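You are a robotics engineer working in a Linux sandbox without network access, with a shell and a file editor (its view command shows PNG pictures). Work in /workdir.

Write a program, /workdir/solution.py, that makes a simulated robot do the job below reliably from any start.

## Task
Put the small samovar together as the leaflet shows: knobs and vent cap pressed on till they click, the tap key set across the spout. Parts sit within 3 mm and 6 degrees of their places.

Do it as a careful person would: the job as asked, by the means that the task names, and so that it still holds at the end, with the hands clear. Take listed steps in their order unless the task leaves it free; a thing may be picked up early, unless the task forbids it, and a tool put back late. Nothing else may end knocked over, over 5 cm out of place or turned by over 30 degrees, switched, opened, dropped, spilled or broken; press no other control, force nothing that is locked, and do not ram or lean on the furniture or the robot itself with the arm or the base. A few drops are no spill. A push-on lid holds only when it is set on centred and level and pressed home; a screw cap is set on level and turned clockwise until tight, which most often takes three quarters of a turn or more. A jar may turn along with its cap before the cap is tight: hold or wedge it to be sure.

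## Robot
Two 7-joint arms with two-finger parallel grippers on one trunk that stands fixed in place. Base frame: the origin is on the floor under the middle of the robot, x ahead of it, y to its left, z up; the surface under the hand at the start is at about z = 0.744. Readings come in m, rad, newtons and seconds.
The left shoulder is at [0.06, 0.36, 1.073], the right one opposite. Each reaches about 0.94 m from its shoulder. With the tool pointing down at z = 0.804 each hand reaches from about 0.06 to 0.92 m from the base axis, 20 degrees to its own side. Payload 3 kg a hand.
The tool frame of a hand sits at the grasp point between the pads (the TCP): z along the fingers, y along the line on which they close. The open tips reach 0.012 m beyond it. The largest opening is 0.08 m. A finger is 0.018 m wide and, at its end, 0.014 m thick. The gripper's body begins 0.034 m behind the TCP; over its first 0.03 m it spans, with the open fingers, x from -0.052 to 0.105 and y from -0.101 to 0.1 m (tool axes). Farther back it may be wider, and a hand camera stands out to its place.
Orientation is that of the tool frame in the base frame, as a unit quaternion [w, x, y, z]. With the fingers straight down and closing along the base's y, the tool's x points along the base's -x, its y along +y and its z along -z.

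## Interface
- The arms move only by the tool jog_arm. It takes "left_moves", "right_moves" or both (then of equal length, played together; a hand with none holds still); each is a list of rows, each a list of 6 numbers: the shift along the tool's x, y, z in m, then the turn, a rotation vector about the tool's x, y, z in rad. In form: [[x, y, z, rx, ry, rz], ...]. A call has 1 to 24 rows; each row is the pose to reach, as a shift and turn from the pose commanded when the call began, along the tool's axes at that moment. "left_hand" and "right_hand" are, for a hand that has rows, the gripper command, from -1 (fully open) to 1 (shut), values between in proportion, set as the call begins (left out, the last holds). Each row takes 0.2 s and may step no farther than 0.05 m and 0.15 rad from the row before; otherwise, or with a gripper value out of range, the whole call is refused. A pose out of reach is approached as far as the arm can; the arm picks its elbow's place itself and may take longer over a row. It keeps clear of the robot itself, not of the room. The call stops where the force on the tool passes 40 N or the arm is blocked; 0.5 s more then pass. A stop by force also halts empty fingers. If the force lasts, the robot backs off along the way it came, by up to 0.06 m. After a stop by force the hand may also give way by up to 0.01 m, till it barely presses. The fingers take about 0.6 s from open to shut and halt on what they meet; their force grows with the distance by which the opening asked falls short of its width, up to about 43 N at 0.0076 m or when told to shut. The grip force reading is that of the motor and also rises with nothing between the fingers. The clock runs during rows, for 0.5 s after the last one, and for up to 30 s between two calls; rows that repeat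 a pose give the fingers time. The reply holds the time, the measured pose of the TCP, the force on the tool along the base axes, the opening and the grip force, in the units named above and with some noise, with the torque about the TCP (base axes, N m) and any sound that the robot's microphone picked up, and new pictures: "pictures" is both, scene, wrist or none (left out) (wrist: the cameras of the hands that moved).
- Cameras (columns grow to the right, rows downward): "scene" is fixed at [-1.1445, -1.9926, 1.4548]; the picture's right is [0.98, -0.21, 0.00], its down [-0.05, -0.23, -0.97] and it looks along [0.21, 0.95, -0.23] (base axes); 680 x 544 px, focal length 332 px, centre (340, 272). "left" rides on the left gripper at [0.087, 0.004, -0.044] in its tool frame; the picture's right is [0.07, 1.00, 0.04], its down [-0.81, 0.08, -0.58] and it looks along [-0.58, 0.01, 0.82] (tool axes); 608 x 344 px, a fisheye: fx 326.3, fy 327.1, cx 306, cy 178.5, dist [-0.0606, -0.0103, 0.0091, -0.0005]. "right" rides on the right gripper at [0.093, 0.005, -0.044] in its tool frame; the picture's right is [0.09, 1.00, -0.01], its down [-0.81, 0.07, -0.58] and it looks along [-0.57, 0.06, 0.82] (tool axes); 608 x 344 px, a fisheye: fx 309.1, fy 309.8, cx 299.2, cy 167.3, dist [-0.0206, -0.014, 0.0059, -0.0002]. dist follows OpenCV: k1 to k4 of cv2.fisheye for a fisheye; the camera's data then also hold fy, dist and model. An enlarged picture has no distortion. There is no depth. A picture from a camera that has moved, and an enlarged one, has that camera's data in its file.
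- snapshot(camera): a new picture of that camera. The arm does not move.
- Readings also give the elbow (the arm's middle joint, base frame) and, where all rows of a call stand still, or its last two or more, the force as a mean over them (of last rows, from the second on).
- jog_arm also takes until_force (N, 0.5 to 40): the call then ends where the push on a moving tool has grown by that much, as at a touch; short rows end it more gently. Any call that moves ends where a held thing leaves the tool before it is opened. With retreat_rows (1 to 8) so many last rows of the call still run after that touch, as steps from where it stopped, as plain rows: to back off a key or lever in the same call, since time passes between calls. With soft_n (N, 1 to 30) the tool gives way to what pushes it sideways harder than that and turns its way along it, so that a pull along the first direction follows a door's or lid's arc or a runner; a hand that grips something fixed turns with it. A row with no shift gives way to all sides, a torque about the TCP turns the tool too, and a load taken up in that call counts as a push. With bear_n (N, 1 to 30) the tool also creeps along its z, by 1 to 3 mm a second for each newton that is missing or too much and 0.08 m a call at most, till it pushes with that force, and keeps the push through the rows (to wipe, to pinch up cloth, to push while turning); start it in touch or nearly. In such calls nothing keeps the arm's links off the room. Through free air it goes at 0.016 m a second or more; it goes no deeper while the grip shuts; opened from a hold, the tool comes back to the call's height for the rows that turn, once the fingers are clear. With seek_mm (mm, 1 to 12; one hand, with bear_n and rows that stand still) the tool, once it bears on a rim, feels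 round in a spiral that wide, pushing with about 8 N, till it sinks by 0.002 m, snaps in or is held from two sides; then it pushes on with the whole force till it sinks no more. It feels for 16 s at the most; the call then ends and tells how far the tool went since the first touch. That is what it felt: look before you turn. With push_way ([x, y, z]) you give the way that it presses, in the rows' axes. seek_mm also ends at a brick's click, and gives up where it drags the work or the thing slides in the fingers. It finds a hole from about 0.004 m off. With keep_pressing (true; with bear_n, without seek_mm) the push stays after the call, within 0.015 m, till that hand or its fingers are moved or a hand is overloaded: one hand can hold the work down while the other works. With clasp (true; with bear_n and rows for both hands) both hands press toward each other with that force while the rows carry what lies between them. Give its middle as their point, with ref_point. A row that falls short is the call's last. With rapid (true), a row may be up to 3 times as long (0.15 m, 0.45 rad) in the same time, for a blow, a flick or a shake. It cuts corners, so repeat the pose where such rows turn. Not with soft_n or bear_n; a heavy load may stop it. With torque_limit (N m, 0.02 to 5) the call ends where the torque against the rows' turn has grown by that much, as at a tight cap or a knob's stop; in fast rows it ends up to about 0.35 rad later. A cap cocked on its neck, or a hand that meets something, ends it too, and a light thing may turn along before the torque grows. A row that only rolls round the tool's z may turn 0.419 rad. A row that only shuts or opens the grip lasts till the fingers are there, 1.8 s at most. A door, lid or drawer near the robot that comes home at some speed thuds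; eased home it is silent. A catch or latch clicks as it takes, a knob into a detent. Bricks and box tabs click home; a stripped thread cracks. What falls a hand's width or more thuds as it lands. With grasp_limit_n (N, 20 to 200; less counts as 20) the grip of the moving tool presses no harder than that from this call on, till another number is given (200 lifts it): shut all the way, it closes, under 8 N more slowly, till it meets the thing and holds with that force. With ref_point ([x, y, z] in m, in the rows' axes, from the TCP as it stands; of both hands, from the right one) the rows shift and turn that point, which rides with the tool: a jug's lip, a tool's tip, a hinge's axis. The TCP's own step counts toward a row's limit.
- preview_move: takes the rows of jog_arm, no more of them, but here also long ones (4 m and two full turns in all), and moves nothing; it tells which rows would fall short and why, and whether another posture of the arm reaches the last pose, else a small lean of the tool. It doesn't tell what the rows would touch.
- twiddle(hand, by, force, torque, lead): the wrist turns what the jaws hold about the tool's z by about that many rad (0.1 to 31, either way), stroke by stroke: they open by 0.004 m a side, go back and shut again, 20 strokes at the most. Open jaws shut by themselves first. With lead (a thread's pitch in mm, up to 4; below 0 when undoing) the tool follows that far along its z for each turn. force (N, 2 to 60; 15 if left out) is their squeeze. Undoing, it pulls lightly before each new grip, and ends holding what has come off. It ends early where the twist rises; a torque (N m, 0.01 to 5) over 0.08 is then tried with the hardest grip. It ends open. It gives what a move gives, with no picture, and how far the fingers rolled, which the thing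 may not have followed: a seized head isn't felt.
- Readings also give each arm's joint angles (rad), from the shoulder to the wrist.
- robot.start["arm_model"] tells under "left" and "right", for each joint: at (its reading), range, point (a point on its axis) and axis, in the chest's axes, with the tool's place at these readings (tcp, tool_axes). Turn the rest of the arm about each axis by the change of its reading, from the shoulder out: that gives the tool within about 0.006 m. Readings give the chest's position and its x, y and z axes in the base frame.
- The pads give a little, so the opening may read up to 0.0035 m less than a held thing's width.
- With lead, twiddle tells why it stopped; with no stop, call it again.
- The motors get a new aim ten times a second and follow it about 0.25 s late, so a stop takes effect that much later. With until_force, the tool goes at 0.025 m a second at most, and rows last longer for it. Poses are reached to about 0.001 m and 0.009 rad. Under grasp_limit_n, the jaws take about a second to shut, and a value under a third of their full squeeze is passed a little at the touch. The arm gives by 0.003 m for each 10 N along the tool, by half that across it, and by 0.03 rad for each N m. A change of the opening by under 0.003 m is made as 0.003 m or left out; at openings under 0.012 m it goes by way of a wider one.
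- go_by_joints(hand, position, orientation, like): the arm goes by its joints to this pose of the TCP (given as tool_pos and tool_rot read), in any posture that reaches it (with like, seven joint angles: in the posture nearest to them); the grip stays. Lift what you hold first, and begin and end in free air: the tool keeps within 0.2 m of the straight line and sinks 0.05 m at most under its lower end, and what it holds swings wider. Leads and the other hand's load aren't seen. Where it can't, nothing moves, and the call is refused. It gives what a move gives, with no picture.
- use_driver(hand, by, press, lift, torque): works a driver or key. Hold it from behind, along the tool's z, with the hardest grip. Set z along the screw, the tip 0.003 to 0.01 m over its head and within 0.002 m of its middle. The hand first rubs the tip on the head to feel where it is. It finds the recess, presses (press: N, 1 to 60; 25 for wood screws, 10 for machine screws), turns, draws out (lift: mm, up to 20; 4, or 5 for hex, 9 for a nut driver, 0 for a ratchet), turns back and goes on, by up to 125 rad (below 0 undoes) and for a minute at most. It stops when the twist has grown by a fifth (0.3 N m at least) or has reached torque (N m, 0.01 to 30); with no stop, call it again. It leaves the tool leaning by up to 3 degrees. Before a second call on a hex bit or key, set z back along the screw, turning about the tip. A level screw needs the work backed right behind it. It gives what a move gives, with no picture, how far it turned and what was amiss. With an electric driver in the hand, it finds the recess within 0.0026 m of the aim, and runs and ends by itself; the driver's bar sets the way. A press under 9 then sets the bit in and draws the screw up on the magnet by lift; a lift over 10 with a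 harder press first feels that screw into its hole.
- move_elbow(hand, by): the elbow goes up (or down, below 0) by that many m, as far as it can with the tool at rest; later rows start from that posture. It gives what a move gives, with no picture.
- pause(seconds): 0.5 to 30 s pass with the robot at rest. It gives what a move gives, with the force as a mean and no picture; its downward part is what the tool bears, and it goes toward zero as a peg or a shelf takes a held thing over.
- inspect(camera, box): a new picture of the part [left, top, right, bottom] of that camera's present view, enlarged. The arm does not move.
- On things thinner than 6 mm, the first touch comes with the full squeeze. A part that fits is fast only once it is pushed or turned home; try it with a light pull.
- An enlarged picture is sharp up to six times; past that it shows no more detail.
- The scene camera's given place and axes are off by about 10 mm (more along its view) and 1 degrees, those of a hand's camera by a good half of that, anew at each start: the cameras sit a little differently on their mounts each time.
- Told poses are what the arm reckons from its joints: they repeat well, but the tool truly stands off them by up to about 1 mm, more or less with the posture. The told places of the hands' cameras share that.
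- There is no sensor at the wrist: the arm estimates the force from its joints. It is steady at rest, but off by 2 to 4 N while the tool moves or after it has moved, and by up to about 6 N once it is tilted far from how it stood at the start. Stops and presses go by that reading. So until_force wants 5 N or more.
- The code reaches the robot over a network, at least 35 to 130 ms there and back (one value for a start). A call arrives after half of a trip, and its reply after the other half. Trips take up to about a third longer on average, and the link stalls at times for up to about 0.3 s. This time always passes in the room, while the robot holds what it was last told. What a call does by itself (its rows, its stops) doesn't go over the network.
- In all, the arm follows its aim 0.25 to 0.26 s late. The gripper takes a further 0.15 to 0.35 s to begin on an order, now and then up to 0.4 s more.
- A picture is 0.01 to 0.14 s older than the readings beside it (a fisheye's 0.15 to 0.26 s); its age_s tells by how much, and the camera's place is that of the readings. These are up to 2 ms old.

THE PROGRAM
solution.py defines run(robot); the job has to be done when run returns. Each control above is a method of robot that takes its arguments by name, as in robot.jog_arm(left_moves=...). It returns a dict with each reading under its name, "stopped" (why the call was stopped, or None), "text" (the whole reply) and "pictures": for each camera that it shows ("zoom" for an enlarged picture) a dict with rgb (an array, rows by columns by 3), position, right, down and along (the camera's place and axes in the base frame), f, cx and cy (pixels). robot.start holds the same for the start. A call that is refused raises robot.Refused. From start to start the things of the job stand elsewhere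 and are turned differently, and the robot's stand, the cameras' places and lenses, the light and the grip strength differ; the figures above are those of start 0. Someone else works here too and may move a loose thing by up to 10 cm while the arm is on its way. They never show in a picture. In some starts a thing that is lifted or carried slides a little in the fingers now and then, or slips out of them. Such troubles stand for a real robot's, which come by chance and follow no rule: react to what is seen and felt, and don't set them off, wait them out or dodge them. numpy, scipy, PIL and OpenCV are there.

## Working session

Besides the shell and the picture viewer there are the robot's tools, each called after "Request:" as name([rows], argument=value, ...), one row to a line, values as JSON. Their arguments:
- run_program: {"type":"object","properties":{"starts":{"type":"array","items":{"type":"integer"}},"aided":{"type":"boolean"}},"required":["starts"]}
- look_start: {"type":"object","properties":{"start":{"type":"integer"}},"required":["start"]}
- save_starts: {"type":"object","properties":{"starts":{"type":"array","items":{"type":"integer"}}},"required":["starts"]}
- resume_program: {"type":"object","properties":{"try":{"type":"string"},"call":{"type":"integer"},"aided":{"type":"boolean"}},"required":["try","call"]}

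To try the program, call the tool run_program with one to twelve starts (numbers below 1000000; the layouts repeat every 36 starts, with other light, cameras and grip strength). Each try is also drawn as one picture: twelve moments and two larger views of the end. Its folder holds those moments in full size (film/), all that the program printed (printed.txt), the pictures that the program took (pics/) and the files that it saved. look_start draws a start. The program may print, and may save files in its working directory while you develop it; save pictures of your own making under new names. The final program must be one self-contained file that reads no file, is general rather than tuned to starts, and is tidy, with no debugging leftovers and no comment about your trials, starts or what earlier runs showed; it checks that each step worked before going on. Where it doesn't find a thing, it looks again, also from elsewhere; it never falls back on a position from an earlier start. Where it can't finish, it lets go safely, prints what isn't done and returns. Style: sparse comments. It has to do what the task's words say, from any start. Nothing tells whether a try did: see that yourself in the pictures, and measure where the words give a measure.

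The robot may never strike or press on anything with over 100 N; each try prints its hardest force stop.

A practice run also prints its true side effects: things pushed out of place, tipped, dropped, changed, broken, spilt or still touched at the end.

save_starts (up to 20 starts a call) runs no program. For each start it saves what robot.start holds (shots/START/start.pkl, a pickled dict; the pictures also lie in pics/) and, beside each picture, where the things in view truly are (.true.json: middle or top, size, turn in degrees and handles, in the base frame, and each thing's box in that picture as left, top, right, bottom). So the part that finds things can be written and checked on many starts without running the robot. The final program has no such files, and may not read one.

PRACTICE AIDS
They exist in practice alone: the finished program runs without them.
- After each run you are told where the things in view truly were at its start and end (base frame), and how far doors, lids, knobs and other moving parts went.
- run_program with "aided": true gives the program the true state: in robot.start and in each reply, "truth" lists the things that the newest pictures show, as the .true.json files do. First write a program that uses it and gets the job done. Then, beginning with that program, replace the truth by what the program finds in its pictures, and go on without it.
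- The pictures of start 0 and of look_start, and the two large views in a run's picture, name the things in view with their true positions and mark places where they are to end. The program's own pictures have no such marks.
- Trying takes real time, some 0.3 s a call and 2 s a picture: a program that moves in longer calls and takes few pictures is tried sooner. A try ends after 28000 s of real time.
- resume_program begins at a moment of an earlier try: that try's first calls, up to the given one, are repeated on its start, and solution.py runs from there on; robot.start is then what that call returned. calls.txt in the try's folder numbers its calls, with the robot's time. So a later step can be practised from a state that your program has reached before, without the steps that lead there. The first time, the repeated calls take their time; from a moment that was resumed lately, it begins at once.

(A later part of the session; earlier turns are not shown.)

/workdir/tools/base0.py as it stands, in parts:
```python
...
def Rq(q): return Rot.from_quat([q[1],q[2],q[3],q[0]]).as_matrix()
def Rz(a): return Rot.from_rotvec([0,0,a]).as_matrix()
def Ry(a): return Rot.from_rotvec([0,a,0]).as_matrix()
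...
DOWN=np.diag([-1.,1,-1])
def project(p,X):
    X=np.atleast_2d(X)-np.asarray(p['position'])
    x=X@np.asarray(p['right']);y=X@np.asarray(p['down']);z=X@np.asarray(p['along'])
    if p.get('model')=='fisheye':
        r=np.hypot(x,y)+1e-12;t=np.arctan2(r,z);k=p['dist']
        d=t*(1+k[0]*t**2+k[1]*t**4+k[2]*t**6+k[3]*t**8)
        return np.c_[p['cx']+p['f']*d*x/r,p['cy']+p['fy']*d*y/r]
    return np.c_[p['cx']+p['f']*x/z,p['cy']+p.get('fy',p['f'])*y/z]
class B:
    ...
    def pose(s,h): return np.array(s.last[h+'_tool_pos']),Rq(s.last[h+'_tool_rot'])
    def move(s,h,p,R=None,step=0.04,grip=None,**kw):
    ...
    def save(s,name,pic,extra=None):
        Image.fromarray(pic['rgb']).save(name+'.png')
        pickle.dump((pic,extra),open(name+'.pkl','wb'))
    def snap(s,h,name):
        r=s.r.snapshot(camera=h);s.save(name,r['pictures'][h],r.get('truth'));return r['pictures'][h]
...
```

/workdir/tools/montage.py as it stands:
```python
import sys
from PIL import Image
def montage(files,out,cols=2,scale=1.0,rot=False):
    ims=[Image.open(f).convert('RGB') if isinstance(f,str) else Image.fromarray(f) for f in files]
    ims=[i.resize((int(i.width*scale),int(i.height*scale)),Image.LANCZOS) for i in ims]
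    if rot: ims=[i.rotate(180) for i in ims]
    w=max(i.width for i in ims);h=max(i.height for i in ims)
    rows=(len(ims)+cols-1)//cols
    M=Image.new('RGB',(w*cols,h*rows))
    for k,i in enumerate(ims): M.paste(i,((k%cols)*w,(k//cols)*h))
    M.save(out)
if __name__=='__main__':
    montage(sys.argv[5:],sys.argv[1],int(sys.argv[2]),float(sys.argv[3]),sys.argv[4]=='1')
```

```bash
cd /workdir; python3 -c "
import json,pickle
for s in [36,72,37,73]:
    d=pickle.load(open(f'shots/{s}/start.pkl','rb'))
    print(s,d['left_tool_pos'],d['right_tool_pos'],d['pictures']['scene']['position'])
    seen={}
    for c in ['scene','left','right']:
        for t in json.load(open(f'shots/{s}/pics/000_{c}.true.json'))['things']:
            t.pop('box',None); seen[(t['name'],tuple(t['centre']))]=t
    for k in sorted(seen): print('   ',*seen[k].values())
import numpy as np
for s in list(range(12))+[36,37,38,39,40,41,72,73,74]:
    d=pickle.load(open(f'shots/{s}/start.pkl','rb'))
    o=[]
    for h in ['left','right']:
        p=d['pictures'][h]; D=np.diag([-1,1,-1])
        o+=[(D@(p['position']-d[h+'_tool_pos'])).round(3),(D@p['along']).round(2),p['f']]
    print(s,*o,d['left_tool_rot'])
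"
```

```text
36 [0.6136, -0.012, 1.1071] [0.3955, -0.3908, 1.1443] [-0.4728 -1.6053  2.3173]
    black lid knob [0.547, -0.253, 0.752] [0.018, 0.018, 0.022] -168.0 90 [0.744, 0.761]
    black lid knob [0.789, -0.421, 0.752] [0.018, 0.018, 0.022] 161.0 90 [0.744, 0.761]
    charcoal basket [0.571, -0.003, 0.774] [0.033, 0.033, 0.061] -59.0 0 [0.744, 0.804]
    chimney damper [0.543, -0.197, 0.756] [0.033, 0.033, 0.024] 40.0 0 [0.744, 0.768]
    copper vent cap [0.498, -0.344, 0.751] [0.017, 0.017, 0.015] 36.0 0 [0.744, 0.758]
    pierced crown [0.612, -0.411, 0.774] [0.057, 0.057, 0.061] -124.0 0 [0.744, 0.804]
    samovar body [0.732, -0.232, 0.85] [0.21, 0.219, 0.213] -115.0 0 [0.744, 0.957]
    samovar lid ring [0.765, -0.013, 0.758] [0.129, 0.129, 0.028] 3.0 0 [0.744, 0.772]
    trefoil tap key [0.795, -0.497, 0.771] [0.032, 0.018, 0.054] -53.0 0 [0.744, 0.797]
72 [0.3349, -0.0277, 1.1304] [0.5074, -0.4382, 1.13] [-0.9065 -1.9906  1.6319]
    black lid knob [0.547, -0.253, 0.752] [0.018, 0.018, 0.022] -168.0 90 [0.744, 0.761]
    black lid knob [0.789, -0.421, 0.752] [0.018, 0.018, 0.022] 161.0 90 [0.744, 0.761]
    charcoal basket [0.571, -0.002, 0.774] [0.033, 0.033, 0.061] -59.0 0 [0.744, 0.804]
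    chimney damper [0.543, -0.197, 0.756] [0.033, 0.033, 0.024] 40.0 0 [0.744, 0.768]
    copper vent cap [0.498, -0.344, 0.751] [0.017, 0.017, 0.015] 36.0 0 [0.744, 0.758]
    pierced crown [0.612, -0.411, 0.774] [0.057, 0.057, 0.061] -124.0 0 [0.744, 0.804]
    samovar body [0.732, -0.232, 0.85] [0.21, 0.219, 0.213] -115.0 0 [0.744, 0.957]
    samovar lid ring [0.765, -0.013, 0.758] [0.129, 0.129, 0.028] 3.0 0 [0.744, 0.772]
    trefoil tap key [0.796, -0.496, 0.771] [0.032, 0.018, 0.054] -53.0 0 [0.744, 0.797]
37 [0.5944, 0.1567, 1.1678] [0.5267, -0.2217, 1.1612] [ 0.0404 -1.8318  1.3985]
    black lid knob [0.514, -0.173, 0.759] [0.018, 0.018, 0.023] 102.0 90 [0.749, 0.768]
    black lid knob [0.747, -0.124, 0.759] [0.018, 0.018, 0.023] -164.0 90 [0.749, 0.768]
    charcoal basket [0.481, 0.071, 0.781] [0.035, 0.035, 0.064] -19.0 0 [0.749, 0.813]
    chimney damper [0.493, 0.327, 0.762] [0.035, 0.035, 0.026] 98.0 0 [0.749, 0.775]
    copper vent cap [0.716, 0.262, 0.757] [0.017, 0.017, 0.015] 27.0 0 [0.749, 0.765]
    pierced crown [0.755, -0.313, 0.781] [0.059, 0.059, 0.064] -123.0 0 [0.749, 0.813]
    samovar body [0.72, 0.04, 0.861] [0.22, 0.23, 0.224] -55.0 0 [0.749, 0.973]
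    samovar lid ring [0.636, 0.422, 0.764] [0.135, 0.135, 0.03] -124.0 0 [0.749, 0.779]
    trefoil tap key [0.633, -0.156, 0.777] [0.034, 0.018, 0.056] 146.0 0 [0.749, 0.806]
73 [0.5965, 0.2715, 1.0954] [0.5115, -0.2896, 1.1072] [-0.6481  1.7598  1.9546]
    black lid knob [0.514, -0.173, 0.759] [0.018, 0.018, 0.023] 102.0 90 [0.749, 0.768]
    black lid knob [0.747, -0.124, 0.759] [0.018, 0.018, 0.023] -164.0 90 [0.749, 0.768]
    charcoal basket [0.481, 0.071, 0.781] [0.035, 0.035, 0.064] -19.0 0 [0.749, 0.813]
    chimney damper [0.493, 0.327, 0.762] [0.035, 0.035, 0.026] 98.0 0 [0.749, 0.775]
    copper vent cap [0.716, 0.262, 0.757] [0.017, 0.017, 0.015] 27.0 0 [0.749, 0.765]
    pierced crown [0.755, -0.313, 0.781] [0.059, 0.059, 0.064] -123.0 0 [0.749, 0.813]
    samovar body [0.72, 0.04, 0.861] [0.22, 0.23, 0.224] -55.0 0 [0.749, 0.973]
    samovar lid ring [0.636, 0.422, 0.764] [0.135, 0.135, 0.03] -124.0 0 [0.749, 0.779]
    small samovar leaflet [0.931, 0.353, 0.89] [0.445, 0.204, 0.281] -83.0 0 [0.749, 1.031]
    trefoil tap key [0.633, -0.156, 0.777] [0.034, 0.018, 0.056] 146.0 0 [0.749, 0.806]
0 [ 0.087  0.005 -0.044] [-0.58  0.01  0.81] 326.3 [ 0.093  0.005 -0.045] [-0.57  0.06  0.82] 309.1 [0.0, 0.0, 1.0, 0.0]
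1 [ 0.093 -0.003 -0.047] [-0.6  -0.01  0.8 ] 309.0 [ 0.087 -0.001 -0.044] [-0.52 -0.03  0.85] 330.7 [0.0, 0.001, 1.0, 0.0]
2 [ 0.091  0.006 -0.044] [-0.49  0.02  0.87] 338.6 [ 0.089 -0.004 -0.047] [-0.57 -0.06  0.82] 337.1 [0.0, 0.0, 1.0, 0.0]
3 [ 0.091 -0.004 -0.043] [-0.63  0.03  0.78] 307.1 [ 0.093  0.005 -0.045] [-0.59 -0.05  0.8 ] 331.6 [0.0, -0.001, 1.0, -0.001]
4 [ 0.091 -0.003 -0.044] [-0.53  0.06  0.84] 318.1 [ 0.087 -0.002 -0.044] [-0.55 -0.04  0.83] 311.7 [-0.001, 0.0, 1.0, 0.0]
5 [ 0.09   0.001 -0.042] [-0.53  0.    0.85] 304.3 [ 0.089 -0.003 -0.046] [-0.53  0.06  0.84] 304.0 [0.0, 0.0, 1.0, 0.0]
6 [ 0.09  -0.003 -0.041] [-0.54  0.06  0.84] 300.9 [ 0.089  0.001 -0.047] [-0.53  0.02  0.85] 317.5 [0.001, 0.0, 1.0, 0.0]
7 [ 0.093 -0.002 -0.047] [-0.58 -0.05  0.82] 337.0 [ 0.09   0.003 -0.045] [-0.49  0.    0.87] 342.2 [0.0, 0.001, 1.0, 0.0]
8 [ 0.094 -0.001 -0.045] [-0.59  0.02  0.81] 313.3 [ 0.085  0.007 -0.045] [-0.51  0.05  0.86] 307.6 [0.0, 0.002, 1.0, 0.0]
9 [ 0.089 -0.002 -0.042] [-0.61  0.03  0.79] 317.6 [ 0.084  0.003 -0.042] [-0.56 -0.01  0.83] 327.2 [0.0, 0.0, 1.0, 0.0]
10 [ 0.087 -0.003 -0.044] [-0.52 -0.03  0.85] 341.0 [ 0.091  0.001 -0.045] [-0.51  0.07  0.85] 305.7 [0.0, 0.0, 1.0, 0.0]
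11 [ 0.089  0.004 -0.044] [-0.49 -0.01  0.87] 313.2 [ 0.089 -0.007 -0.041] [-0.63 -0.06  0.78] 321.6 [-0.001, 0.001, 1.0, 0.0]
36 [ 0.088 -0.    -0.042] [-0.62 -0.03  0.79] 333.5 [ 0.088  0.004 -0.047] [-0.55 -0.01  0.83] 309.2 [0.0, 0.001, 1.0, 0.0]
37 [ 0.087  0.005 -0.041] [-0.52  0.05  0.85] 323.4 [ 0.089  0.    -0.042] [-0.62  0.06  0.78] 309.9 [0.0, 0.001, 1.0, 0.0]
38 [ 0.085  0.001 -0.042] [-0.62  0.03  0.79] 320.3 [ 0.09  -0.002 -0.042] [-0.62  0.02  0.78] 331.3 [0.0, -0.001, 1.0, 0.0]
39 [ 0.083  0.002 -0.042] [-0.52  0.06  0.85] 334.2 [ 0.088  0.001 -0.042] [-0.59  0.04  0.81] 306.2 [0.0, 0.0, 1.0, 0.0]
40 [ 0.084 -0.004 -0.041] [-0.52 -0.01  0.85] 318.8 [ 0.086  0.003 -0.048] [-0.63  0.01  0.78] 328.4 [0.0, 0.0, 1.0, 0.0]
41 [ 0.095 -0.005 -0.047] [-0.52 -0.02  0.85] 293.3 [ 0.089  0.004 -0.044] [-0.61  0.02  0.79] 338.0 [0.0, 0.001, 1.0, 0.001]
72 [ 0.094  0.005 -0.047] [-0.51  0.04  0.86] 311.7 [ 0.091 -0.002 -0.042] [-0.53 -0.03  0.85] 331.8 [0.0, 0.0, 1.0, 0.0]
73 [ 0.09   0.    -0.045] [-0.54  0.02  0.84] 305.7 [ 0.087 -0.001 -0.046] [-0.57 -0.06  0.82] 334.3 [0.0, 0.0, 1.0, 0.0]
74 [ 0.087 -0.004 -0.046] [-0.57  0.06  0.82] 316.3 [ 0.088 -0.002 -0.044] [-0.59 -0.01  0.81] 329.8 [0.0, 0.0, 1.0, 0.0]
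```

```bash
cd /workdir; cat >> tools/base0.py <<'E'
    def look(s,h,X,az,el,d):
        tilt=np.radians(55-el);az=np.radians(az);el=np.radians(el)
        R=Rz(az)@Ry(-tilt)@DOWN
        c=np.array(X)-d*np.array([np.cos(el)*np.cos(az),np.cos(el)*np.sin(az),-np.sin(el)])
        return c-R@[0.09,0,-0.044],R
    def cam(s,h):
        p0=s.r.start['pictures'][h];t0=np.array(s.r.start[h+'_tool_pos']);R0=Rq(s.r.start[h+'_tool_rot'])
        t,R=s.pose(h);M=R@R0.T;p=dict(p0)
        p['position']=t+M@(p0['position']-t0)
        for k in('right','down','along'):p[k]=M@p0[k]
        return p
    def shot(s,h,X,size,name):
        pic=s.cam(h);u,v=project(pic,X)[0]
        w=int(np.clip(size/np.linalg.norm(pic['position']-X)*pic['f'],40,344))
        l=int(np.clip(u-w/2,0,608-w));t=int(np.clip(v-w/2,0,344-w))
        r=s.r.inspect(camera=h,box=[l,t,l+w,t+w]);z=r['pictures']['zoom']
        s.save(name,z,dict(hand=h,box=[l,t,l+w,t+w],last={k:v for k,v in s.last.items() if k!='pictures'},keys=list(r.keys()),text=r['text']))
E
cat tools/base0.py > solution.py; cat >> solution.py <<'E'
def run(robot):
    b=B(robot)
    print(robot.preview_move(left_moves=[[-0.6,0,0,0,0,0]]))
    print(robot.preview_move(left_moves=[[0.1,0,0,0,0,0]]))
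    print(robot.preview_move(left_moves=[[0.1,0,0,0,0,-1],[0.1,0,0,0,0,-2],[0.1,0,0,0,0,-2.8]]))
    b.move('left',[0.45,0.35,1.15],DOWN)
    H=np.array([0.45,-0.1,1.1])
    b.move('right',H,DOWN)
    b.move('left',*b.look('left',H+[0,0,0.03],-90,0,0.45))
    b.shot('left',H+[0,0,0.08],0.4,'h0')
    b.shot('left',H+[-0.02,0,0.04],0.2,'h1')
    b.shot('left',H,0.06,'h2')
    b.move('right',H,Rz(np.pi/2)@DOWN,grip=0.5)
    b.shot('left',H+[0,0,0.08],0.4,'h3')
    b.shot('left',H+[0,0,0.04],0.23,'h4')
    b.shot('left',H,0.06,'h5')
    b.snap('right','own')
    print(b.last['text'])
    b.move('left',[0.45,0.35,1.15],DOWN)
    C=np.array([0.752,-0.241,0.85])
    for i,(az,el,d) in enumerate([(65,0,0.35),(65,25,0.3),(20,25,0.3),(-25,0,0.35),(-25,30,0.3),(0,55,0.3),(0,90,0.33),(90,55,0.3),(90,90,0.33),(150,65,0.3),(-70,60,0.3)]):
        p,R=b.look('right',C,az,el,d)
        if i==10:b.move('right',[0.65,-0.24,1.12],Rz(0.7)@DOWN)
        b.move('right',p,R)
        b.r.pause(seconds=0.5)
        b.shot('right',C,0.29,f'b{i:02d}')
    print(pickle.load(open('b00.pkl','rb'))[1])
E
```

```text
(no output)
```

Request:
run_program(starts=[0], aided=true)

```text
start 0: the program ran to its end; ended at 68 s after 49 calls; force stops 0; side effects: none; picture: runs/004_start0/film.png
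truly, at the start (base frame, m): trefoil tap key middle [0.796, -0.496, 0.771], turned -53.0 degrees; charcoal basket middle [0.571, -0.002, 0.774], turned -59.0 degrees; samovar lid ring middle [0.765, -0.013, 0.758], turned 3.0 degrees; chimney damper middle [0.543, -0.197, 0.756], turned 40.0 degrees; pierced crown middle [0.612, -0.411, 0.774], turned -124.0 degrees; black lid knob middle [0.547, -0.253, 0.752], turned -168.0 degrees; black lid knob middle [0.789, -0.421, 0.752], turned 161.0 degrees; copper vent cap middle [0.498, -0.344, 0.751], turned 36.0 degrees; samovar body middle [0.732, -0.232, 0.85], turned -115.0 degrees; small samovar leaflet middle [0.997, -0.013, 0.873], turned -96.0 degrees
truly, at the end (base frame, m): trefoil tap key middle [0.796, -0.496, 0.771], turned -53.0 degrees; charcoal basket middle [0.571, -0.002, 0.774], turned -59.0 degrees; samovar lid ring middle [0.765, -0.013, 0.758], turned 3.0 degrees; chimney damper middle [0.543, -0.197, 0.756], turned 40.0 degrees; pierced crown middle [0.612, -0.411, 0.774], turned -124.0 degrees; black lid knob middle [0.547, -0.253, 0.752], turned -168.0 degrees; copper vent cap middle [0.498, -0.344, 0.751], turned 36.0 degrees; samovar body middle [0.732, -0.232, 0.85], turned -115.0 degrees; small samovar leaflet middle [0.997, -0.013, 0.873], turned -96.0 degrees
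ht_gripper_force: 0.1\nright_joint angles: [-0.051, 0.497, -0.417, 2.007, 1.316, 1.241, -2.424]\nright_elbow: [0.2749, -0.404, 1.3151]\nright joints allow a turn about the tool's z of: [4.363, -1.222]\nchest position: [0.0, -0.0, 1.073]\nchest axes: [[1.0, 0.0, 0.0], [0.0, 1.0, 0.0], [0.0, 0.0, 1.0]]", 'time_s': 23.8, 'left_tool_pos': [0.4501, 0.3505, 1.1501], 'left_tool_rot': [0.001, 0.002, 1.0, 0.0], 'left_force': [0.5, 0.1, 0.7], 'left_torque': [0.14, 0.05, -0.06], 'left_grip_width': 0.0799, 'left_gripper_force': 0.1, 'left_joint angles': [0.192, -0.539, -0.14, 2.393, -0.073, 1.283, 0.089], 'left_elbow': [-0.0281, 0.389, 1.386], 'right_tool_pos': [0.6416, -0.478, 0.8983], 'right_tool_rot': [0.392, -0.477, 0.747, 0.247], 'right_force': [1.2, 1.6, 0.5], 'right_torque': [-0.29, 0.24, 0.03], 'right_grip_width': 0.0197, 'right_gripper_force': 0.1, 'right_joint angles': [-0.051, 0.497, -0.417, 2.007, 1.316, 1.241, -2.424], 'right_elbow': [0.2749, -0.404, 1.3151], "right joints allow a turn about the tool's z of": [4.363, -1.222], 'chest position': [0.0, -0.0, 1.073], 'chest axes': [[1.0, 0.0, 0.0], [0.0, 1.0, 0.0], [0.0, 0.0, 1.0]], 'truth': [{'name': 'trefoil tap key', 'centre': [0.796, -0.496, 0.771], 'size': [0.032, 0.018, 0.054], 'yaw': -53.0, 'tilt': 0, 'foot_top_z': [0.744, 0.797]}, {'name': 'charcoal basket', 'centre': [0.571, -0.002, 0.774], 'size': [0.033, 0.033, 0.061], 'yaw': -59.0, 'tilt': 0, 'foot_top_z': [0.744, 0.804]}, {'name': 'samovar lid ring', 'centre': [0.765, -0.013, 0.758], 'size': [0.129, 0.129, 0.028], 'yaw': 3.0, 'tilt': 0, 'foot_top_z': [0.744, 0.772]}, {'name': 'chimney damper', 'centre': [0.543, -0.197, 0.756], 'size': [0.033, 0.033, 0.024], 'yaw': 40.0, 'tilt': 0, 'foot_top_z': [0.744, 0.768]}, {'name': 'pierced crown', 'centre': [0.612, -0.411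, 0.774], 'size': [0.057, 0.057, 0.061], 'yaw': -124.0, 'tilt': 0, 'foot_top_z': [0.744, 0.804]}, {'name': 'black lid knob', 'centre': [0.547, -0.253, 0.752], 'size': [0.018, 0.018, 0.022], 'yaw': -168.0, 'tilt': 90, 'foot_top_z': [0.744, 0.761]}, {'name': 'copper vent cap', 'centre': [0.498, -0.344, 0.751], 'size': [0.017, 0.017, 0.015], 'yaw': 36.0, 'tilt': 0, 'foot_top_z': [0.744, 0.758]}, {'name': 'samovar body', 'centre': [0.732, -0.232, 0.85], 'size': [0.21, 0.219, 0.213], 'yaw': -115.0, 'tilt': 0, 'foot_top_z': [0.744, 0.957]}]}, 'keys': ['stopped', 'text', '2.03 times; it has an f, cx and cy of its own', 'truth', 'pictures'], 'text': '2.03 times; it has an f, cx and cy of its own'}
```

```bash
cd /workdir; R=runs/004_start0; head -3 $R/printed.txt | sed "s/'truth.*//" | cut -c1-900; python3 tools/montage.py view/m1.png 3 0.9 1 $R/h?.png;  python3 tools/montage.py view/m2.png 4 0.7 1 $R/b??.png $R/own.png
```

```text
{'stopped': None, 'text': 'left hand would fall short: row 1 (row 1: the arm is stretched; short by 0.485 m and 0.0 rad; no clear posture reaches the last pose from here)', 'left hand would fall short': 'row 1 (row 1: the arm is stretched; short by 0.485 m and 0.0 rad; no clear posture reaches the last pose from here)', 
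{'stopped': None, 'text': 'every row is in reach', 'every row is in reach': '', 
{'stopped': None, 'text': 'left hand would fall short: row 3 (row 3: joint 7 at its end (1 is at the shoulder); short by 0.0 m and 0.576 rad; another posture of the arm reaches the last pose)', 'left hand would fall short': 'row 3 (row 3: joint 7 at its end (1 is at the shoulder); short by 0.0 m and 0.576 rad; another posture of the arm reaches the last pose)', 
```

View /workdir/view/m1.png

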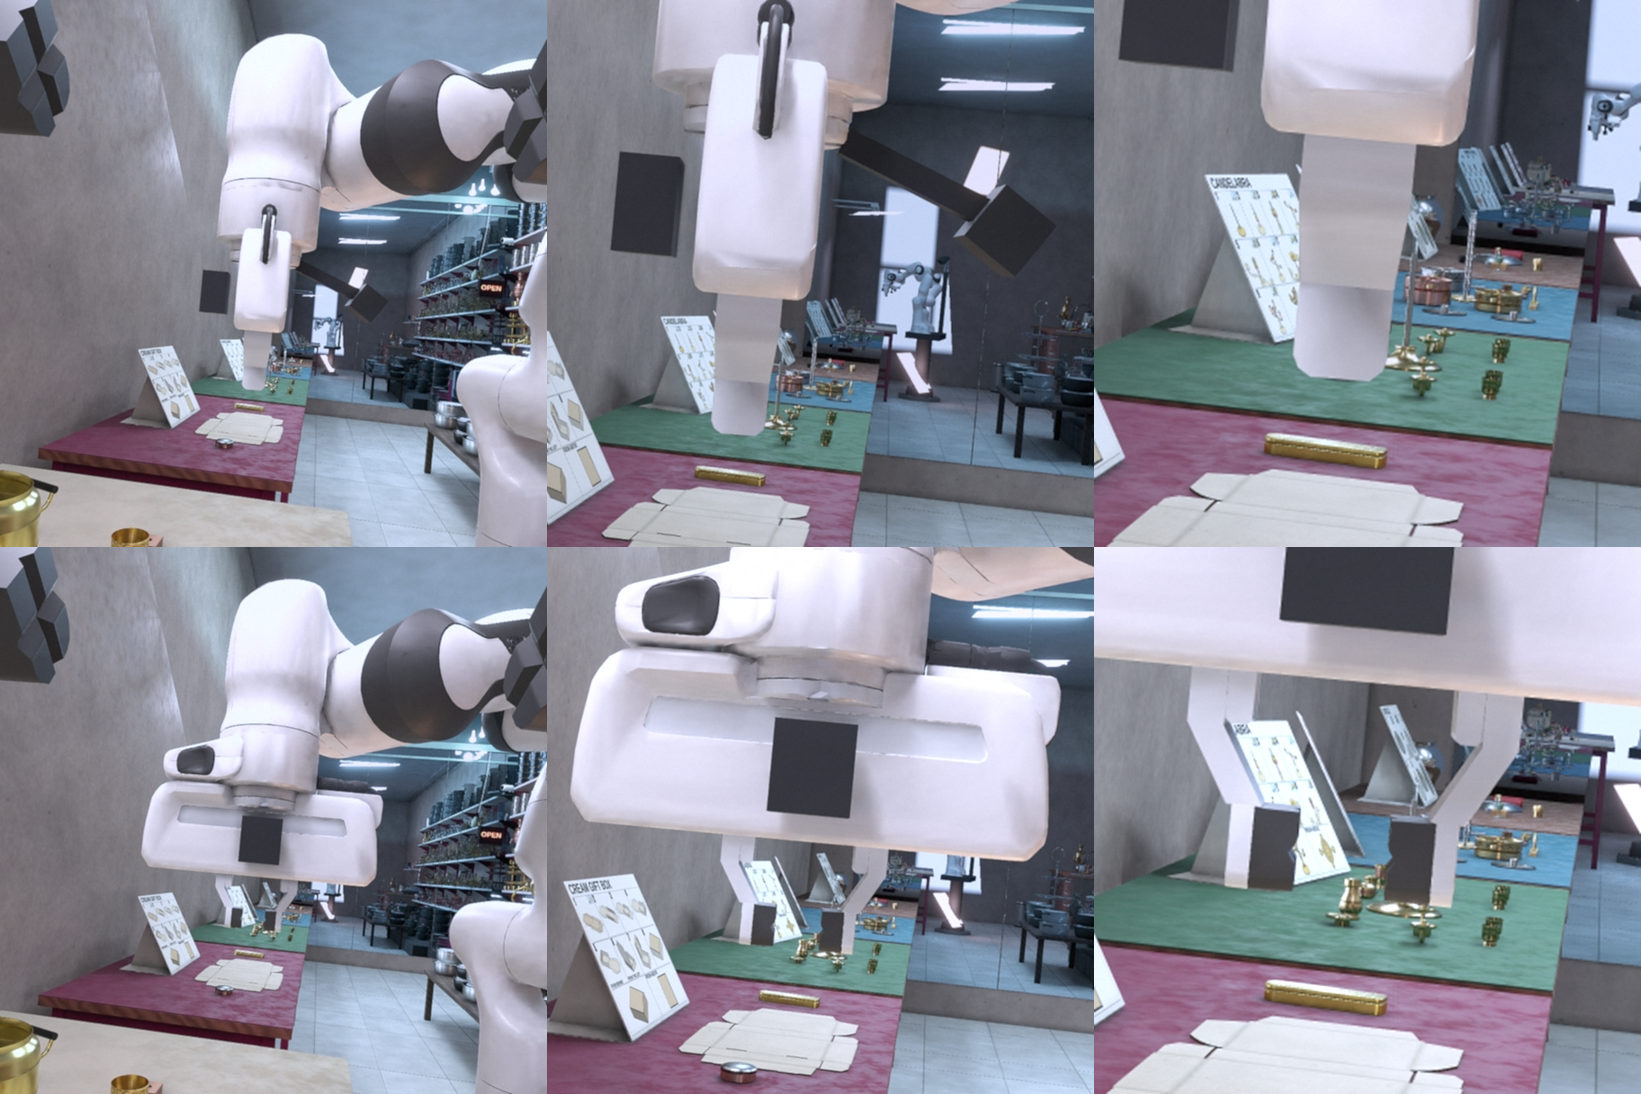

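View /workdir/view/m2.png

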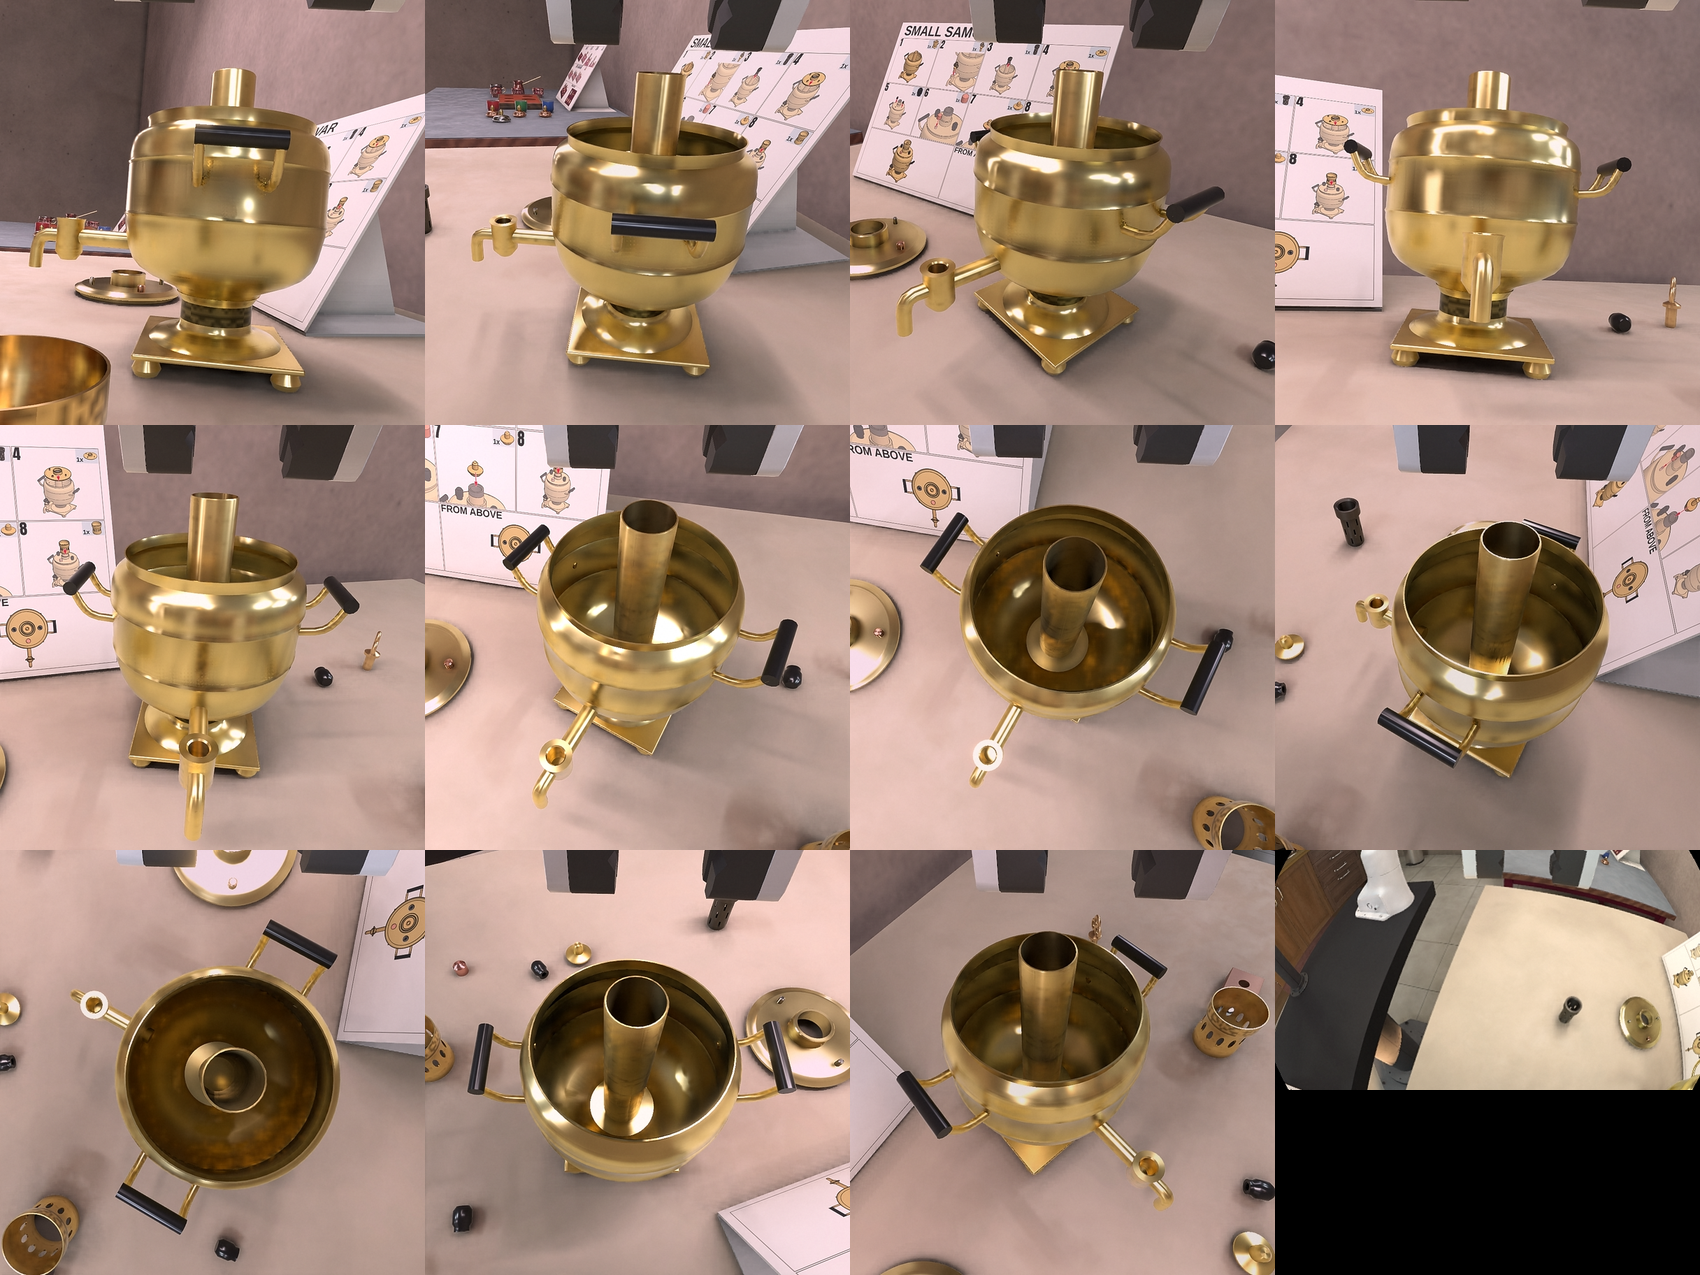

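```bash
cd /workdir; mkdir -p src; cat > src/a_head.py <<'E'
"""Assembles the small samovar with two arms, guided by the hand cameras and by touch."""
import cv2
import numpy as np
from scipy import ndimage
from scipy.spatial.transform import Rotation

MM = 1e-3
DEG = np.pi / 180
UP = np.array([0.0, 0.0, 1.0])
DOWN = np.diag([-1.0, 1.0, -1.0])


class Failed(Exception):
    """A step could not be done."""


# ---------------------------------------------------------------- geometry

def rot(v):
    return cv2.Rodrigues(np.asarray(v, float))[0]


def rot_x(a):
    return rot([a, 0, 0])


def rot_y(a):
    return rot([0, a, 0])


def rot_z(a):
    return rot([0, 0, a])


def rotvec(R):
    return Rotation.from_matrix(R).as_rotvec()


def frame(p=(0, 0, 0), R=None):
    T = np.eye(4)
    T[:3, 3] = p
    if R is not None:
        T[:3, :3] = R
    return T


def inv(T):
    return frame(-T[:3, :3].T @ T[:3, 3], T[:3, :3].T)


def carry(T, X):
    return np.asarray(X, float) @ T[:3, :3].T + T[:3, 3]


def shifted(T, d):
    return frame(T[:3, 3] + d, T[:3, :3])


def norm(v):
    return np.linalg.norm(v, axis=-1)


def unit(v):
    return v / (norm(v)[..., None] + 1e-12)


def wrap(a):
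    return (a + np.pi) % (2 * np.pi) - np.pi


def heading(v):
    return np.arctan2(v[1], v[0])


def angle(a, b):
    return np.arccos(np.clip(unit(a) @ unit(b), -1, 1))


def turn_onto(a, b):
    """The least rotation that takes direction a to direction b."""
    return rot(unit(np.cross(a, b)) * angle(a, b))


def between(A, B, t):
    w = rotvec(A[:3, :3].T @ B[:3, :3])
    return frame(A[:3, 3] + t * (B[:3, 3] - A[:3, 3]), A[:3, :3] @ rot(t * w))


def apart(A, B):
    return norm(A[:3, 3] - B[:3, 3]), norm(rotvec(A[:3, :3].T @ B[:3, :3]))


E
cat > src/b_lathe.py <<'E'
# ---------------------------------------------------------------- shapes

class Lathe:
    """A solid of revolution. The profile runs anticlockwise in (radius, height), in mm."""

    def __init__(self, profile, at=(0, 0, 0), R=None, crease=35):
        p = np.array(profile, float) * MM
        self.T = frame(np.array(at) * MM, R)
        self.Ti = inv(self.T)
        self.a, self.b = p, np.roll(p, -1, 0)
        d = unit(self.b - self.a)
        self.n = np.c_[d[:, 1], -d[:, 0]]
        before = np.roll(d, 1, 0)
        self.convex = before[:, 0] * d[:, 1] - before[:, 1] * d[:, 0] > 0
        self.sharp = (before * d).sum(1) < np.cos(crease * DEG)
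        self.face = self.a[:, 0] + self.b[:, 0] > 0

    def edges(self, eye, step):
        """Points, tangents and an outline flag for the edges that face the eye."""
        e = carry(self.Ti, eye)
        rho, phi = np.hypot(e[0], e[1]), heading(e)
        amp = self.n[:, 0] * rho
        off = self.n[:, 1] * (e[2] - self.a[:, 1]) - self.n[:, 0] * self.a[:, 0]
        count = np.ceil(2 * np.pi * self.a[:, 0] / step).astype(int)
        i, t = spread(count)
        t = 2 * np.pi * t
        here = amp[i] * np.cos(t) + off[i] > 0
        before = amp[i - 1] * np.cos(t) + off[i - 1] > 0
        outline = (here != before) & self.convex[i]
        keep = outline | (here & before & self.sharp[i])
        i, t, outline = i[keep], t[keep] + phi, outline[keep]
        rings = revolve(self.a[i], t)
        along_rings = np.c_[-np.sin(t), np.cos(t), 0 * t]

        grazed = self.face & (np.abs(off) < np.abs(amp))
        i, u = spread(np.round(norm(self.b - self.a) / step + 0.2).astype(int) * grazed)
        t = np.arccos(-off[i] / amp[i])
        i, u, t = np.r_[i, i], np.r_[u, u], phi + np.r_[t, -t]
        d = self.b[i] - self.a[i]
        flanks = revolve(self.a[i] + u[:, None] * d, t)
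        tangents = np.r_[along_rings, revolve(unit(d), t)] @ self.T[:3, :3].T
        return carry(self.T, np.r_[rings, flanks]), tangents, np.r_[outline, np.ones(len(t), bool)]

    def hides(self, X, eye, skip=0.5 * MM):
        """Whether the solid lies between each point and the eye."""
        X = carry(self.Ti, X)
        D = unit(carry(self.Ti, eye) - X)
        n = self.n[self.face]
        a = self.a[self.face] - 0.02 * MM * n
        d = (self.b - self.a)[self.face]
        nr, nz = np.where(np.abs(n[:, 0]) < 1e-3, 1e-3, n[:, 0]), n[:, 1]
        r0 = a[:, 0] - nz / nr * (X[:, 2:] - a[:, 1])
        r1 = -nz / nr * D[:, 2:]
        A = (D[:, :2] ** 2).sum(1)[:, None] - r1 ** 2 + 1e-15
        B = (X[:, :2] * D[:, :2]).sum(1)[:, None] - r0 * r1
        disc = B ** 2 - A * ((X[:, :2] ** 2).sum(1)[:, None] - r0 ** 2)
        root = np.sqrt(np.maximum(disc, 0))
        hit = np.zeros(len(X), bool)
        for t in ((-B - root) / A, (-B + root) / A):
            u = ((r0 + r1 * t - a[:, 0]) * d[:, 0] + (X[:, 2:] + D[:, 2:] * t - a[:, 1]) * d[:, 1])
            hit |= ((disc > 0) & (t > skip) & (u >= 0) & (u <= (d ** 2).sum(1))).any(1)
        return hit

    def rings(self, n=20):
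        t = np.arange(n) * 2 * np.pi / n
        X = revolve(np.repeat(self.a, n, 0), np.tile(t, len(self.a)))
        return carry(self.T, X).reshape(len(self.a), n, 3)


def spread(count):
    """For each index, so many evenly spaced fractions of one."""
    i = np.repeat(np.arange(len(count)), count)
    k = np.arange(len(i)) - np.repeat(np.cumsum(count) - count, count)
    return i, (k + 0.5) / count[i]


def revolve(rz, t):
    return np.c_[rz[:, 0] * np.cos(t), rz[:, 0] * np.sin(t), rz[:, 1]]


def rod(radius, length, at, R=None):
    h = length / 2
    return Lathe([(0, -h), (radius, -h), (radius, h), (0, h)], at, R)


def hoop(radius, wire, at):
    t = np.arange(10) * np.pi / 5
    return Lathe(np.c_[radius + wire * np.cos(t), wire * np.sin(t)], at, rot_x(np.pi / 2), crease=90)


E
cat > tools/geo.py <<'E'
import pickle,glob,sys
exec(open('/workdir/src/a_head.py').read());exec(open('/workdir/src/b_lathe.py').read())
from PIL import Image
from scipy.optimize import least_squares
sys.path.insert(0,'/workdir/tools')
from montage import montage
np.set_printoptions(precision=4,suppress=True,linewidth=160)
class V:
    def __init__(s,f):
        p,s.extra=pickle.load(open(f,'rb'));s.p=p;s.name=f
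        R=np.c_[p['right'],p['down'],p['along']];u,_,v=np.linalg.svd(R)
        s.T0=frame(p['position'],u@v);s.T=s.T0;s.f=p['f'];s.c=np.array([p['cx'],p['cy']]);s.rgb=p['rgb']
        s.img=cv2.GaussianBlur(np.sqrt(s.rgb.astype(np.float32)+8)*16,(0,0),0.7)
    def cal(s,c): s.T=s.T0@frame(c[:3],rot(c[3:6]));return s
    def proj(s,X):
        Y=carry(inv(s.T),X);return s.c+s.f*Y[...,:2]/Y[...,2:]
    def ray(s,uv):
        uv=np.atleast_2d(uv);return unit(np.c_[(uv-s.c)/s.f,np.ones(len(uv))])@s.T[:3,:3].T
    def search(s,uv,n,w):
        k=np.arange(-w-1,w+1.01,0.5);P=(uv[:,None]+n[:,None]*k[None,:,None]).astype(np.float32)
        I=cv2.remap(s.img,P[...,0],P[...,1],cv2.INTER_LINEAR,borderMode=cv2.BORDER_REPLICATE)
        g=norm(I[:,2:]-I[:,:-2]);k=k[1:-1]
        pk=(g[:,1:-1]>=g[:,2:])&(g[:,1:-1]>g[:,:-2])
        sc=np.where(pk,np.minimum(g[:,1:-1],30)*np.exp(-0.5*(k[1:-1]/(0.6*w))**2),0)
        j=sc.argmax(1)+1;i=np.arange(len(j))
        a,b,c=g[i,j-1],g[i,j],g[i,j+1]
        return k[j]+0.25*(a-c)/(a-2*b+c-1e-9),np.where(sc.max(1)>0,b,0)
def edges(shape,T,v,px=4):
    eye=carry(inv(T),v.T[:3,3]);step=px*norm(eye)/v.f
    E=[l.edges(eye,step) for l in shape];X,D,O=[np.concatenate(z) for z in zip(*E)]
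    ok=np.ones(len(X),bool)
    for l in shape: ok&=~l.hides(X,eye)
    return X[ok],D[ok],O[ok]
def draw(v,items,k=2,px=5,crop=None):
    im=cv2.resize(v.rgb,None,fx=k,fy=k,interpolation=cv2.INTER_CUBIC)
    for shape,T in items:
        X,D,O=edges(shape,T,v,px)
        for q,o in zip(v.proj(carry(T,X)),O):
            cv2.circle(im,tuple(np.round(((q+0.5)*k-0.5)*16).astype(int)),14,(0,255,0) if o else (0,200,255),-1,cv2.LINE_AA,4)
    return im
E
cat > tools/t1.py <<'E'
from geo import *
R='/workdir/runs/004_start0/'
vs={i:V(R+f'b{i:02d}.pkl') for i in range(11)}
ch={5:(650,517),6:(1075,566),7:(1511,541),8:(234,1079),9:(636,1001),10:(1049,951),4:(215,495),2:(1079,71),1:(660,72)}
tap={5:(555,754),6:(987,755),7:(1378,604),8:(95,1004),10:(1150,1166),4:(197,747),2:(938,267),1:(505,219)}
h1={5:(769,681),6:(1190,711),4:(351,605),3:(1626,164),2:(1176,213),8:(120,1191),10:(1162,974)}
h2={5:(790,625),6:(1224,645),8:(183,1226),9:(479,1091),7:(1456,760)}
h3={5:(510,565),4:(69,586),3:(1351,146),8:(267,929),10:(944,1133)}
def px(i,q): return 607.5-(np.array(q)-[425*(i%4),425*(i//4)]+0.5)*608/425
F=[ch,tap,h1,h2,h3]
def res(x):
    return np.concatenate([vs[i].cal(x[:6]).proj(x[6+3*k:9+3*k])-px(i,q) for k,f in enumerate(F) for i,q in f.items()]+[x[:3]/0.005,x[3:6]/0.01])
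r=least_squares(res,np.r_[np.zeros(6),np.tile([0.75,-0.24,0.9],5)],x_scale=0.01)
print(r.x[:6],r.x[6:].reshape(-1,3),r.fun.std())
np.save('/tmp/cal.npy',r.x[:6])
P=r.x[6:].reshape(-1,3);yaw=heading(P[1]-P[0]);print(yaw/DEG)
T=frame([*P[0,:2],0.7437],rot_z(yaw));print(carry(inv(T),P)*1000)
np.save('/tmp/T.npy',T)
# side view resampled on the plane through the axis
out=[]
for i in (0,3):
    v=vs[i].cal(r.x[:6]);d=unit((T[:3,3]-v.T[:3,3])*[1,1,0]);s=np.cross(d,UP)
    k=4;a,b=np.meshgrid(np.arange(-150*k,100*k)/k,np.arange(220*k,-10*k,-1)/k)
    uv=v.proj(T[:3,3]+a[...,None]*MM*s+b[...,None]*MM*UP).astype(np.float32)
    im=cv2.remap(v.rgb,uv[...,0],uv[...,1],cv2.INTER_CUBIC);ov=im.copy()
    for x in range(-150,100,10):cv2.line(ov,((x+150)*k,0),((x+150)*k,2000),(0,255,255));cv2.putText(im,str(x),((x+150)*k,12),0,0.4,(255,255,255))
    for z in range(0,220,10):cv2.line(ov,(0,(220-z)*k),(2000,(220-z)*k),(0,255,255));cv2.putText(im,str(z),(0,(220-z)*k),0,0.4,(255,255,255))
    out.append(cv2.addWeighted(im,0.7,ov,0.3,0))
montage(out[:1],'/workdir/view/m1.png',1)
E
cd tools; python3 t1.py
```

```text
[ 0.0011  0.0032  0.0078 -0.0025  0.0065 -0.0006] [[ 0.7646 -0.2472  0.9617]
 [ 0.6572 -0.196   0.8399]
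 [ 0.6988 -0.3305  0.8948]
 [ 0.7436 -0.3519  0.8953]
 [ 0.7866 -0.1432  0.8957]] 1.6116759063944246
154.47853422097091
[[   0.        0.      217.9894]
 [ 118.9942   -0.       96.1991]
 [  23.533   103.4504  151.1485]
 [ -26.1431  103.5312  151.5536]
 [  25.0088 -103.3165  151.9695]]
```

View /workdir/view/m1.png

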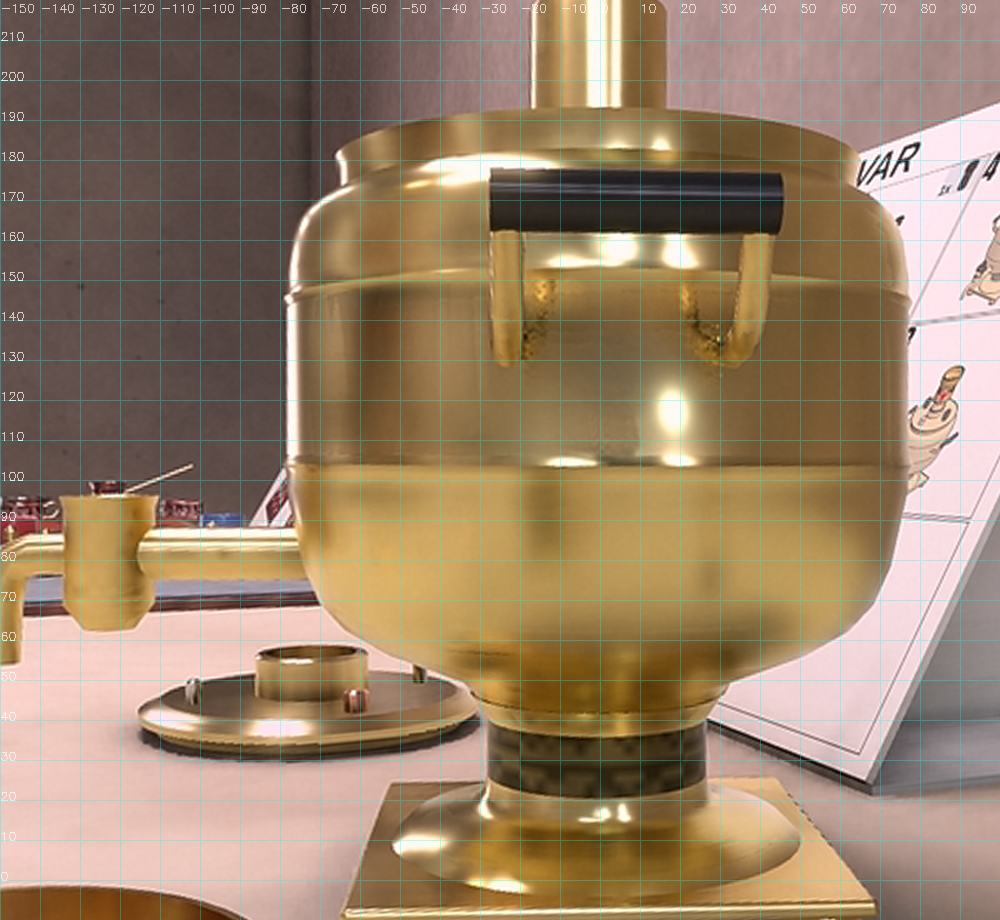

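```bash
cd /workdir; cat tools/base0.py > solution.py; cat >> solution.py <<'E'
def run(robot):
    b=B(robot)
    b.move('left',[0.4,0.45,1.15],DOWN)
    def go(p,R):
        q,_=b.pose('right')
        z=max(q[2],p[2],1.03) if np.linalg.norm(q-p)>0.12 else None
        if z:
            b.move('right',[q[0],q[1],z]);b.move('right',[p[0],p[1],z],R)
        b.move('right',p,R,step=0.025);b.r.pause(seconds=0.5)
    jobs=[('key',[0.796,-0.496,0.771],0.07,[(-53,15),(-53,55),(-143+180,70),(0,40),(37,12),(37,35),(90,55)]),
      ('crown',[0.612,-0.411,0.774],0.1,[(0,8),(0,35),(0,65),(90,55),(60,25)]),
      ('block',[0.60,-0.47,0.76],0.11,[(0,20),(0,60),(90,60)]),
      ('cap',[0.498,-0.344,0.751],0.04,[(90,12),(90,35),(0,55),(150,65)]),
      ('knob',[0.547,-0.253,0.752],0.04,[(100,20),(100,55),(100,80),(10,30),(150,45)]),
      ('damper',[0.543,-0.197,0.756],0.05,[(50,10),(50,30),(0,55),(120,55)]),
      ('basket',[0.571,-0.002,0.774],0.08,[(60,8),(60,35),(0,55),(100,65),(60,88)]),
      ('lid',[0.765,-0.013,0.758],0.15,[(20,12),(20,35),(0,55),(-30,60),(20,80)]),
      ('tap',[0.657,-0.196,0.83],0.06,[(-25,30),(-25,60),(30,20),(30,70)]),
      ('chim',[0.7646,-0.2472,0.95],0.06,[(0,10),(0,55),(90,55),(60,85),(-60,55)]),
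      ('rim',[0.7646,-0.2472,0.925],0.15,[(0,20),(0,55),(90,55),(60,85),(-60,55)]),
      ]
    for n,X,size,views in jobs:
        X=np.array(X)
        for i,(az,el) in enumerate(views):
            go(*b.look('right',X,az,el,0.22 if n in('tap','rim') else 0.19))
            b.shot('right',X,size,f'{n}{i}')
            if n=='lid':
                b.shot('right',X+[-0.025,0,0.005],0.06,f'lidb{i}');b.shot('right',X+[0,-0.025,0.005],0.06,f'lidc{i}')
E
```

```text
(no output)
```

Request:
run_program(starts=[0], aided=true)

```text
start 0: the program ran to its end; ended at 236 s after 179 calls; force stops 0; side effects: none; picture: runs/005_start0/film.png
truly, at the start (base frame, m): trefoil tap key middle [0.796, -0.496, 0.771], turned -53.0 degrees; charcoal basket middle [0.571, -0.002, 0.774], turned -59.0 degrees; samovar lid ring middle [0.765, -0.013, 0.758], turned 3.0 degrees; chimney damper middle [0.543, -0.197, 0.756], turned 40.0 degrees; pierced crown middle [0.612, -0.411, 0.774], turned -124.0 degrees; black lid knob middle [0.547, -0.253, 0.752], turned -168.0 degrees; black lid knob middle [0.789, -0.421, 0.752], turned 161.0 degrees; copper vent cap middle [0.498, -0.344, 0.751], turned 36.0 degrees; samovar body middle [0.732, -0.232, 0.85], turned -115.0 degrees; small samovar leaflet middle [0.997, -0.013, 0.873], turned -96.0 degrees
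truly, at the end (base frame, m): trefoil tap key middle [0.796, -0.496, 0.771], turned -53.0 degrees; charcoal basket middle [0.571, -0.002, 0.774], turned -59.0 degrees; samovar lid ring middle [0.774, -0.103, 0.758], turned 2.0 degrees; chimney damper middle [0.543, -0.197, 0.756], turned 40.0 degrees; pierced crown middle [0.612, -0.411, 0.774], turned -124.0 degrees; black lid knob middle [0.547, -0.253, 0.752], turned -168.0 degrees; copper vent cap middle [0.498, -0.344, 0.751], turned 36.0 degrees; samovar body middle [0.732, -0.232, 0.85], turned -115.0 degrees; small samovar leaflet middle [0.997, -0.013, 0.873], turned -96.0 degrees
```

```bash
cd /workdir; R=runs/005_start0; python3 tools/montage.py view/m1.png 8 0.38 1 $R/{key,crown,block,cap,knob,damper,basket,lid,tap,chim,rim}?.png
```

```text
(no output)
```

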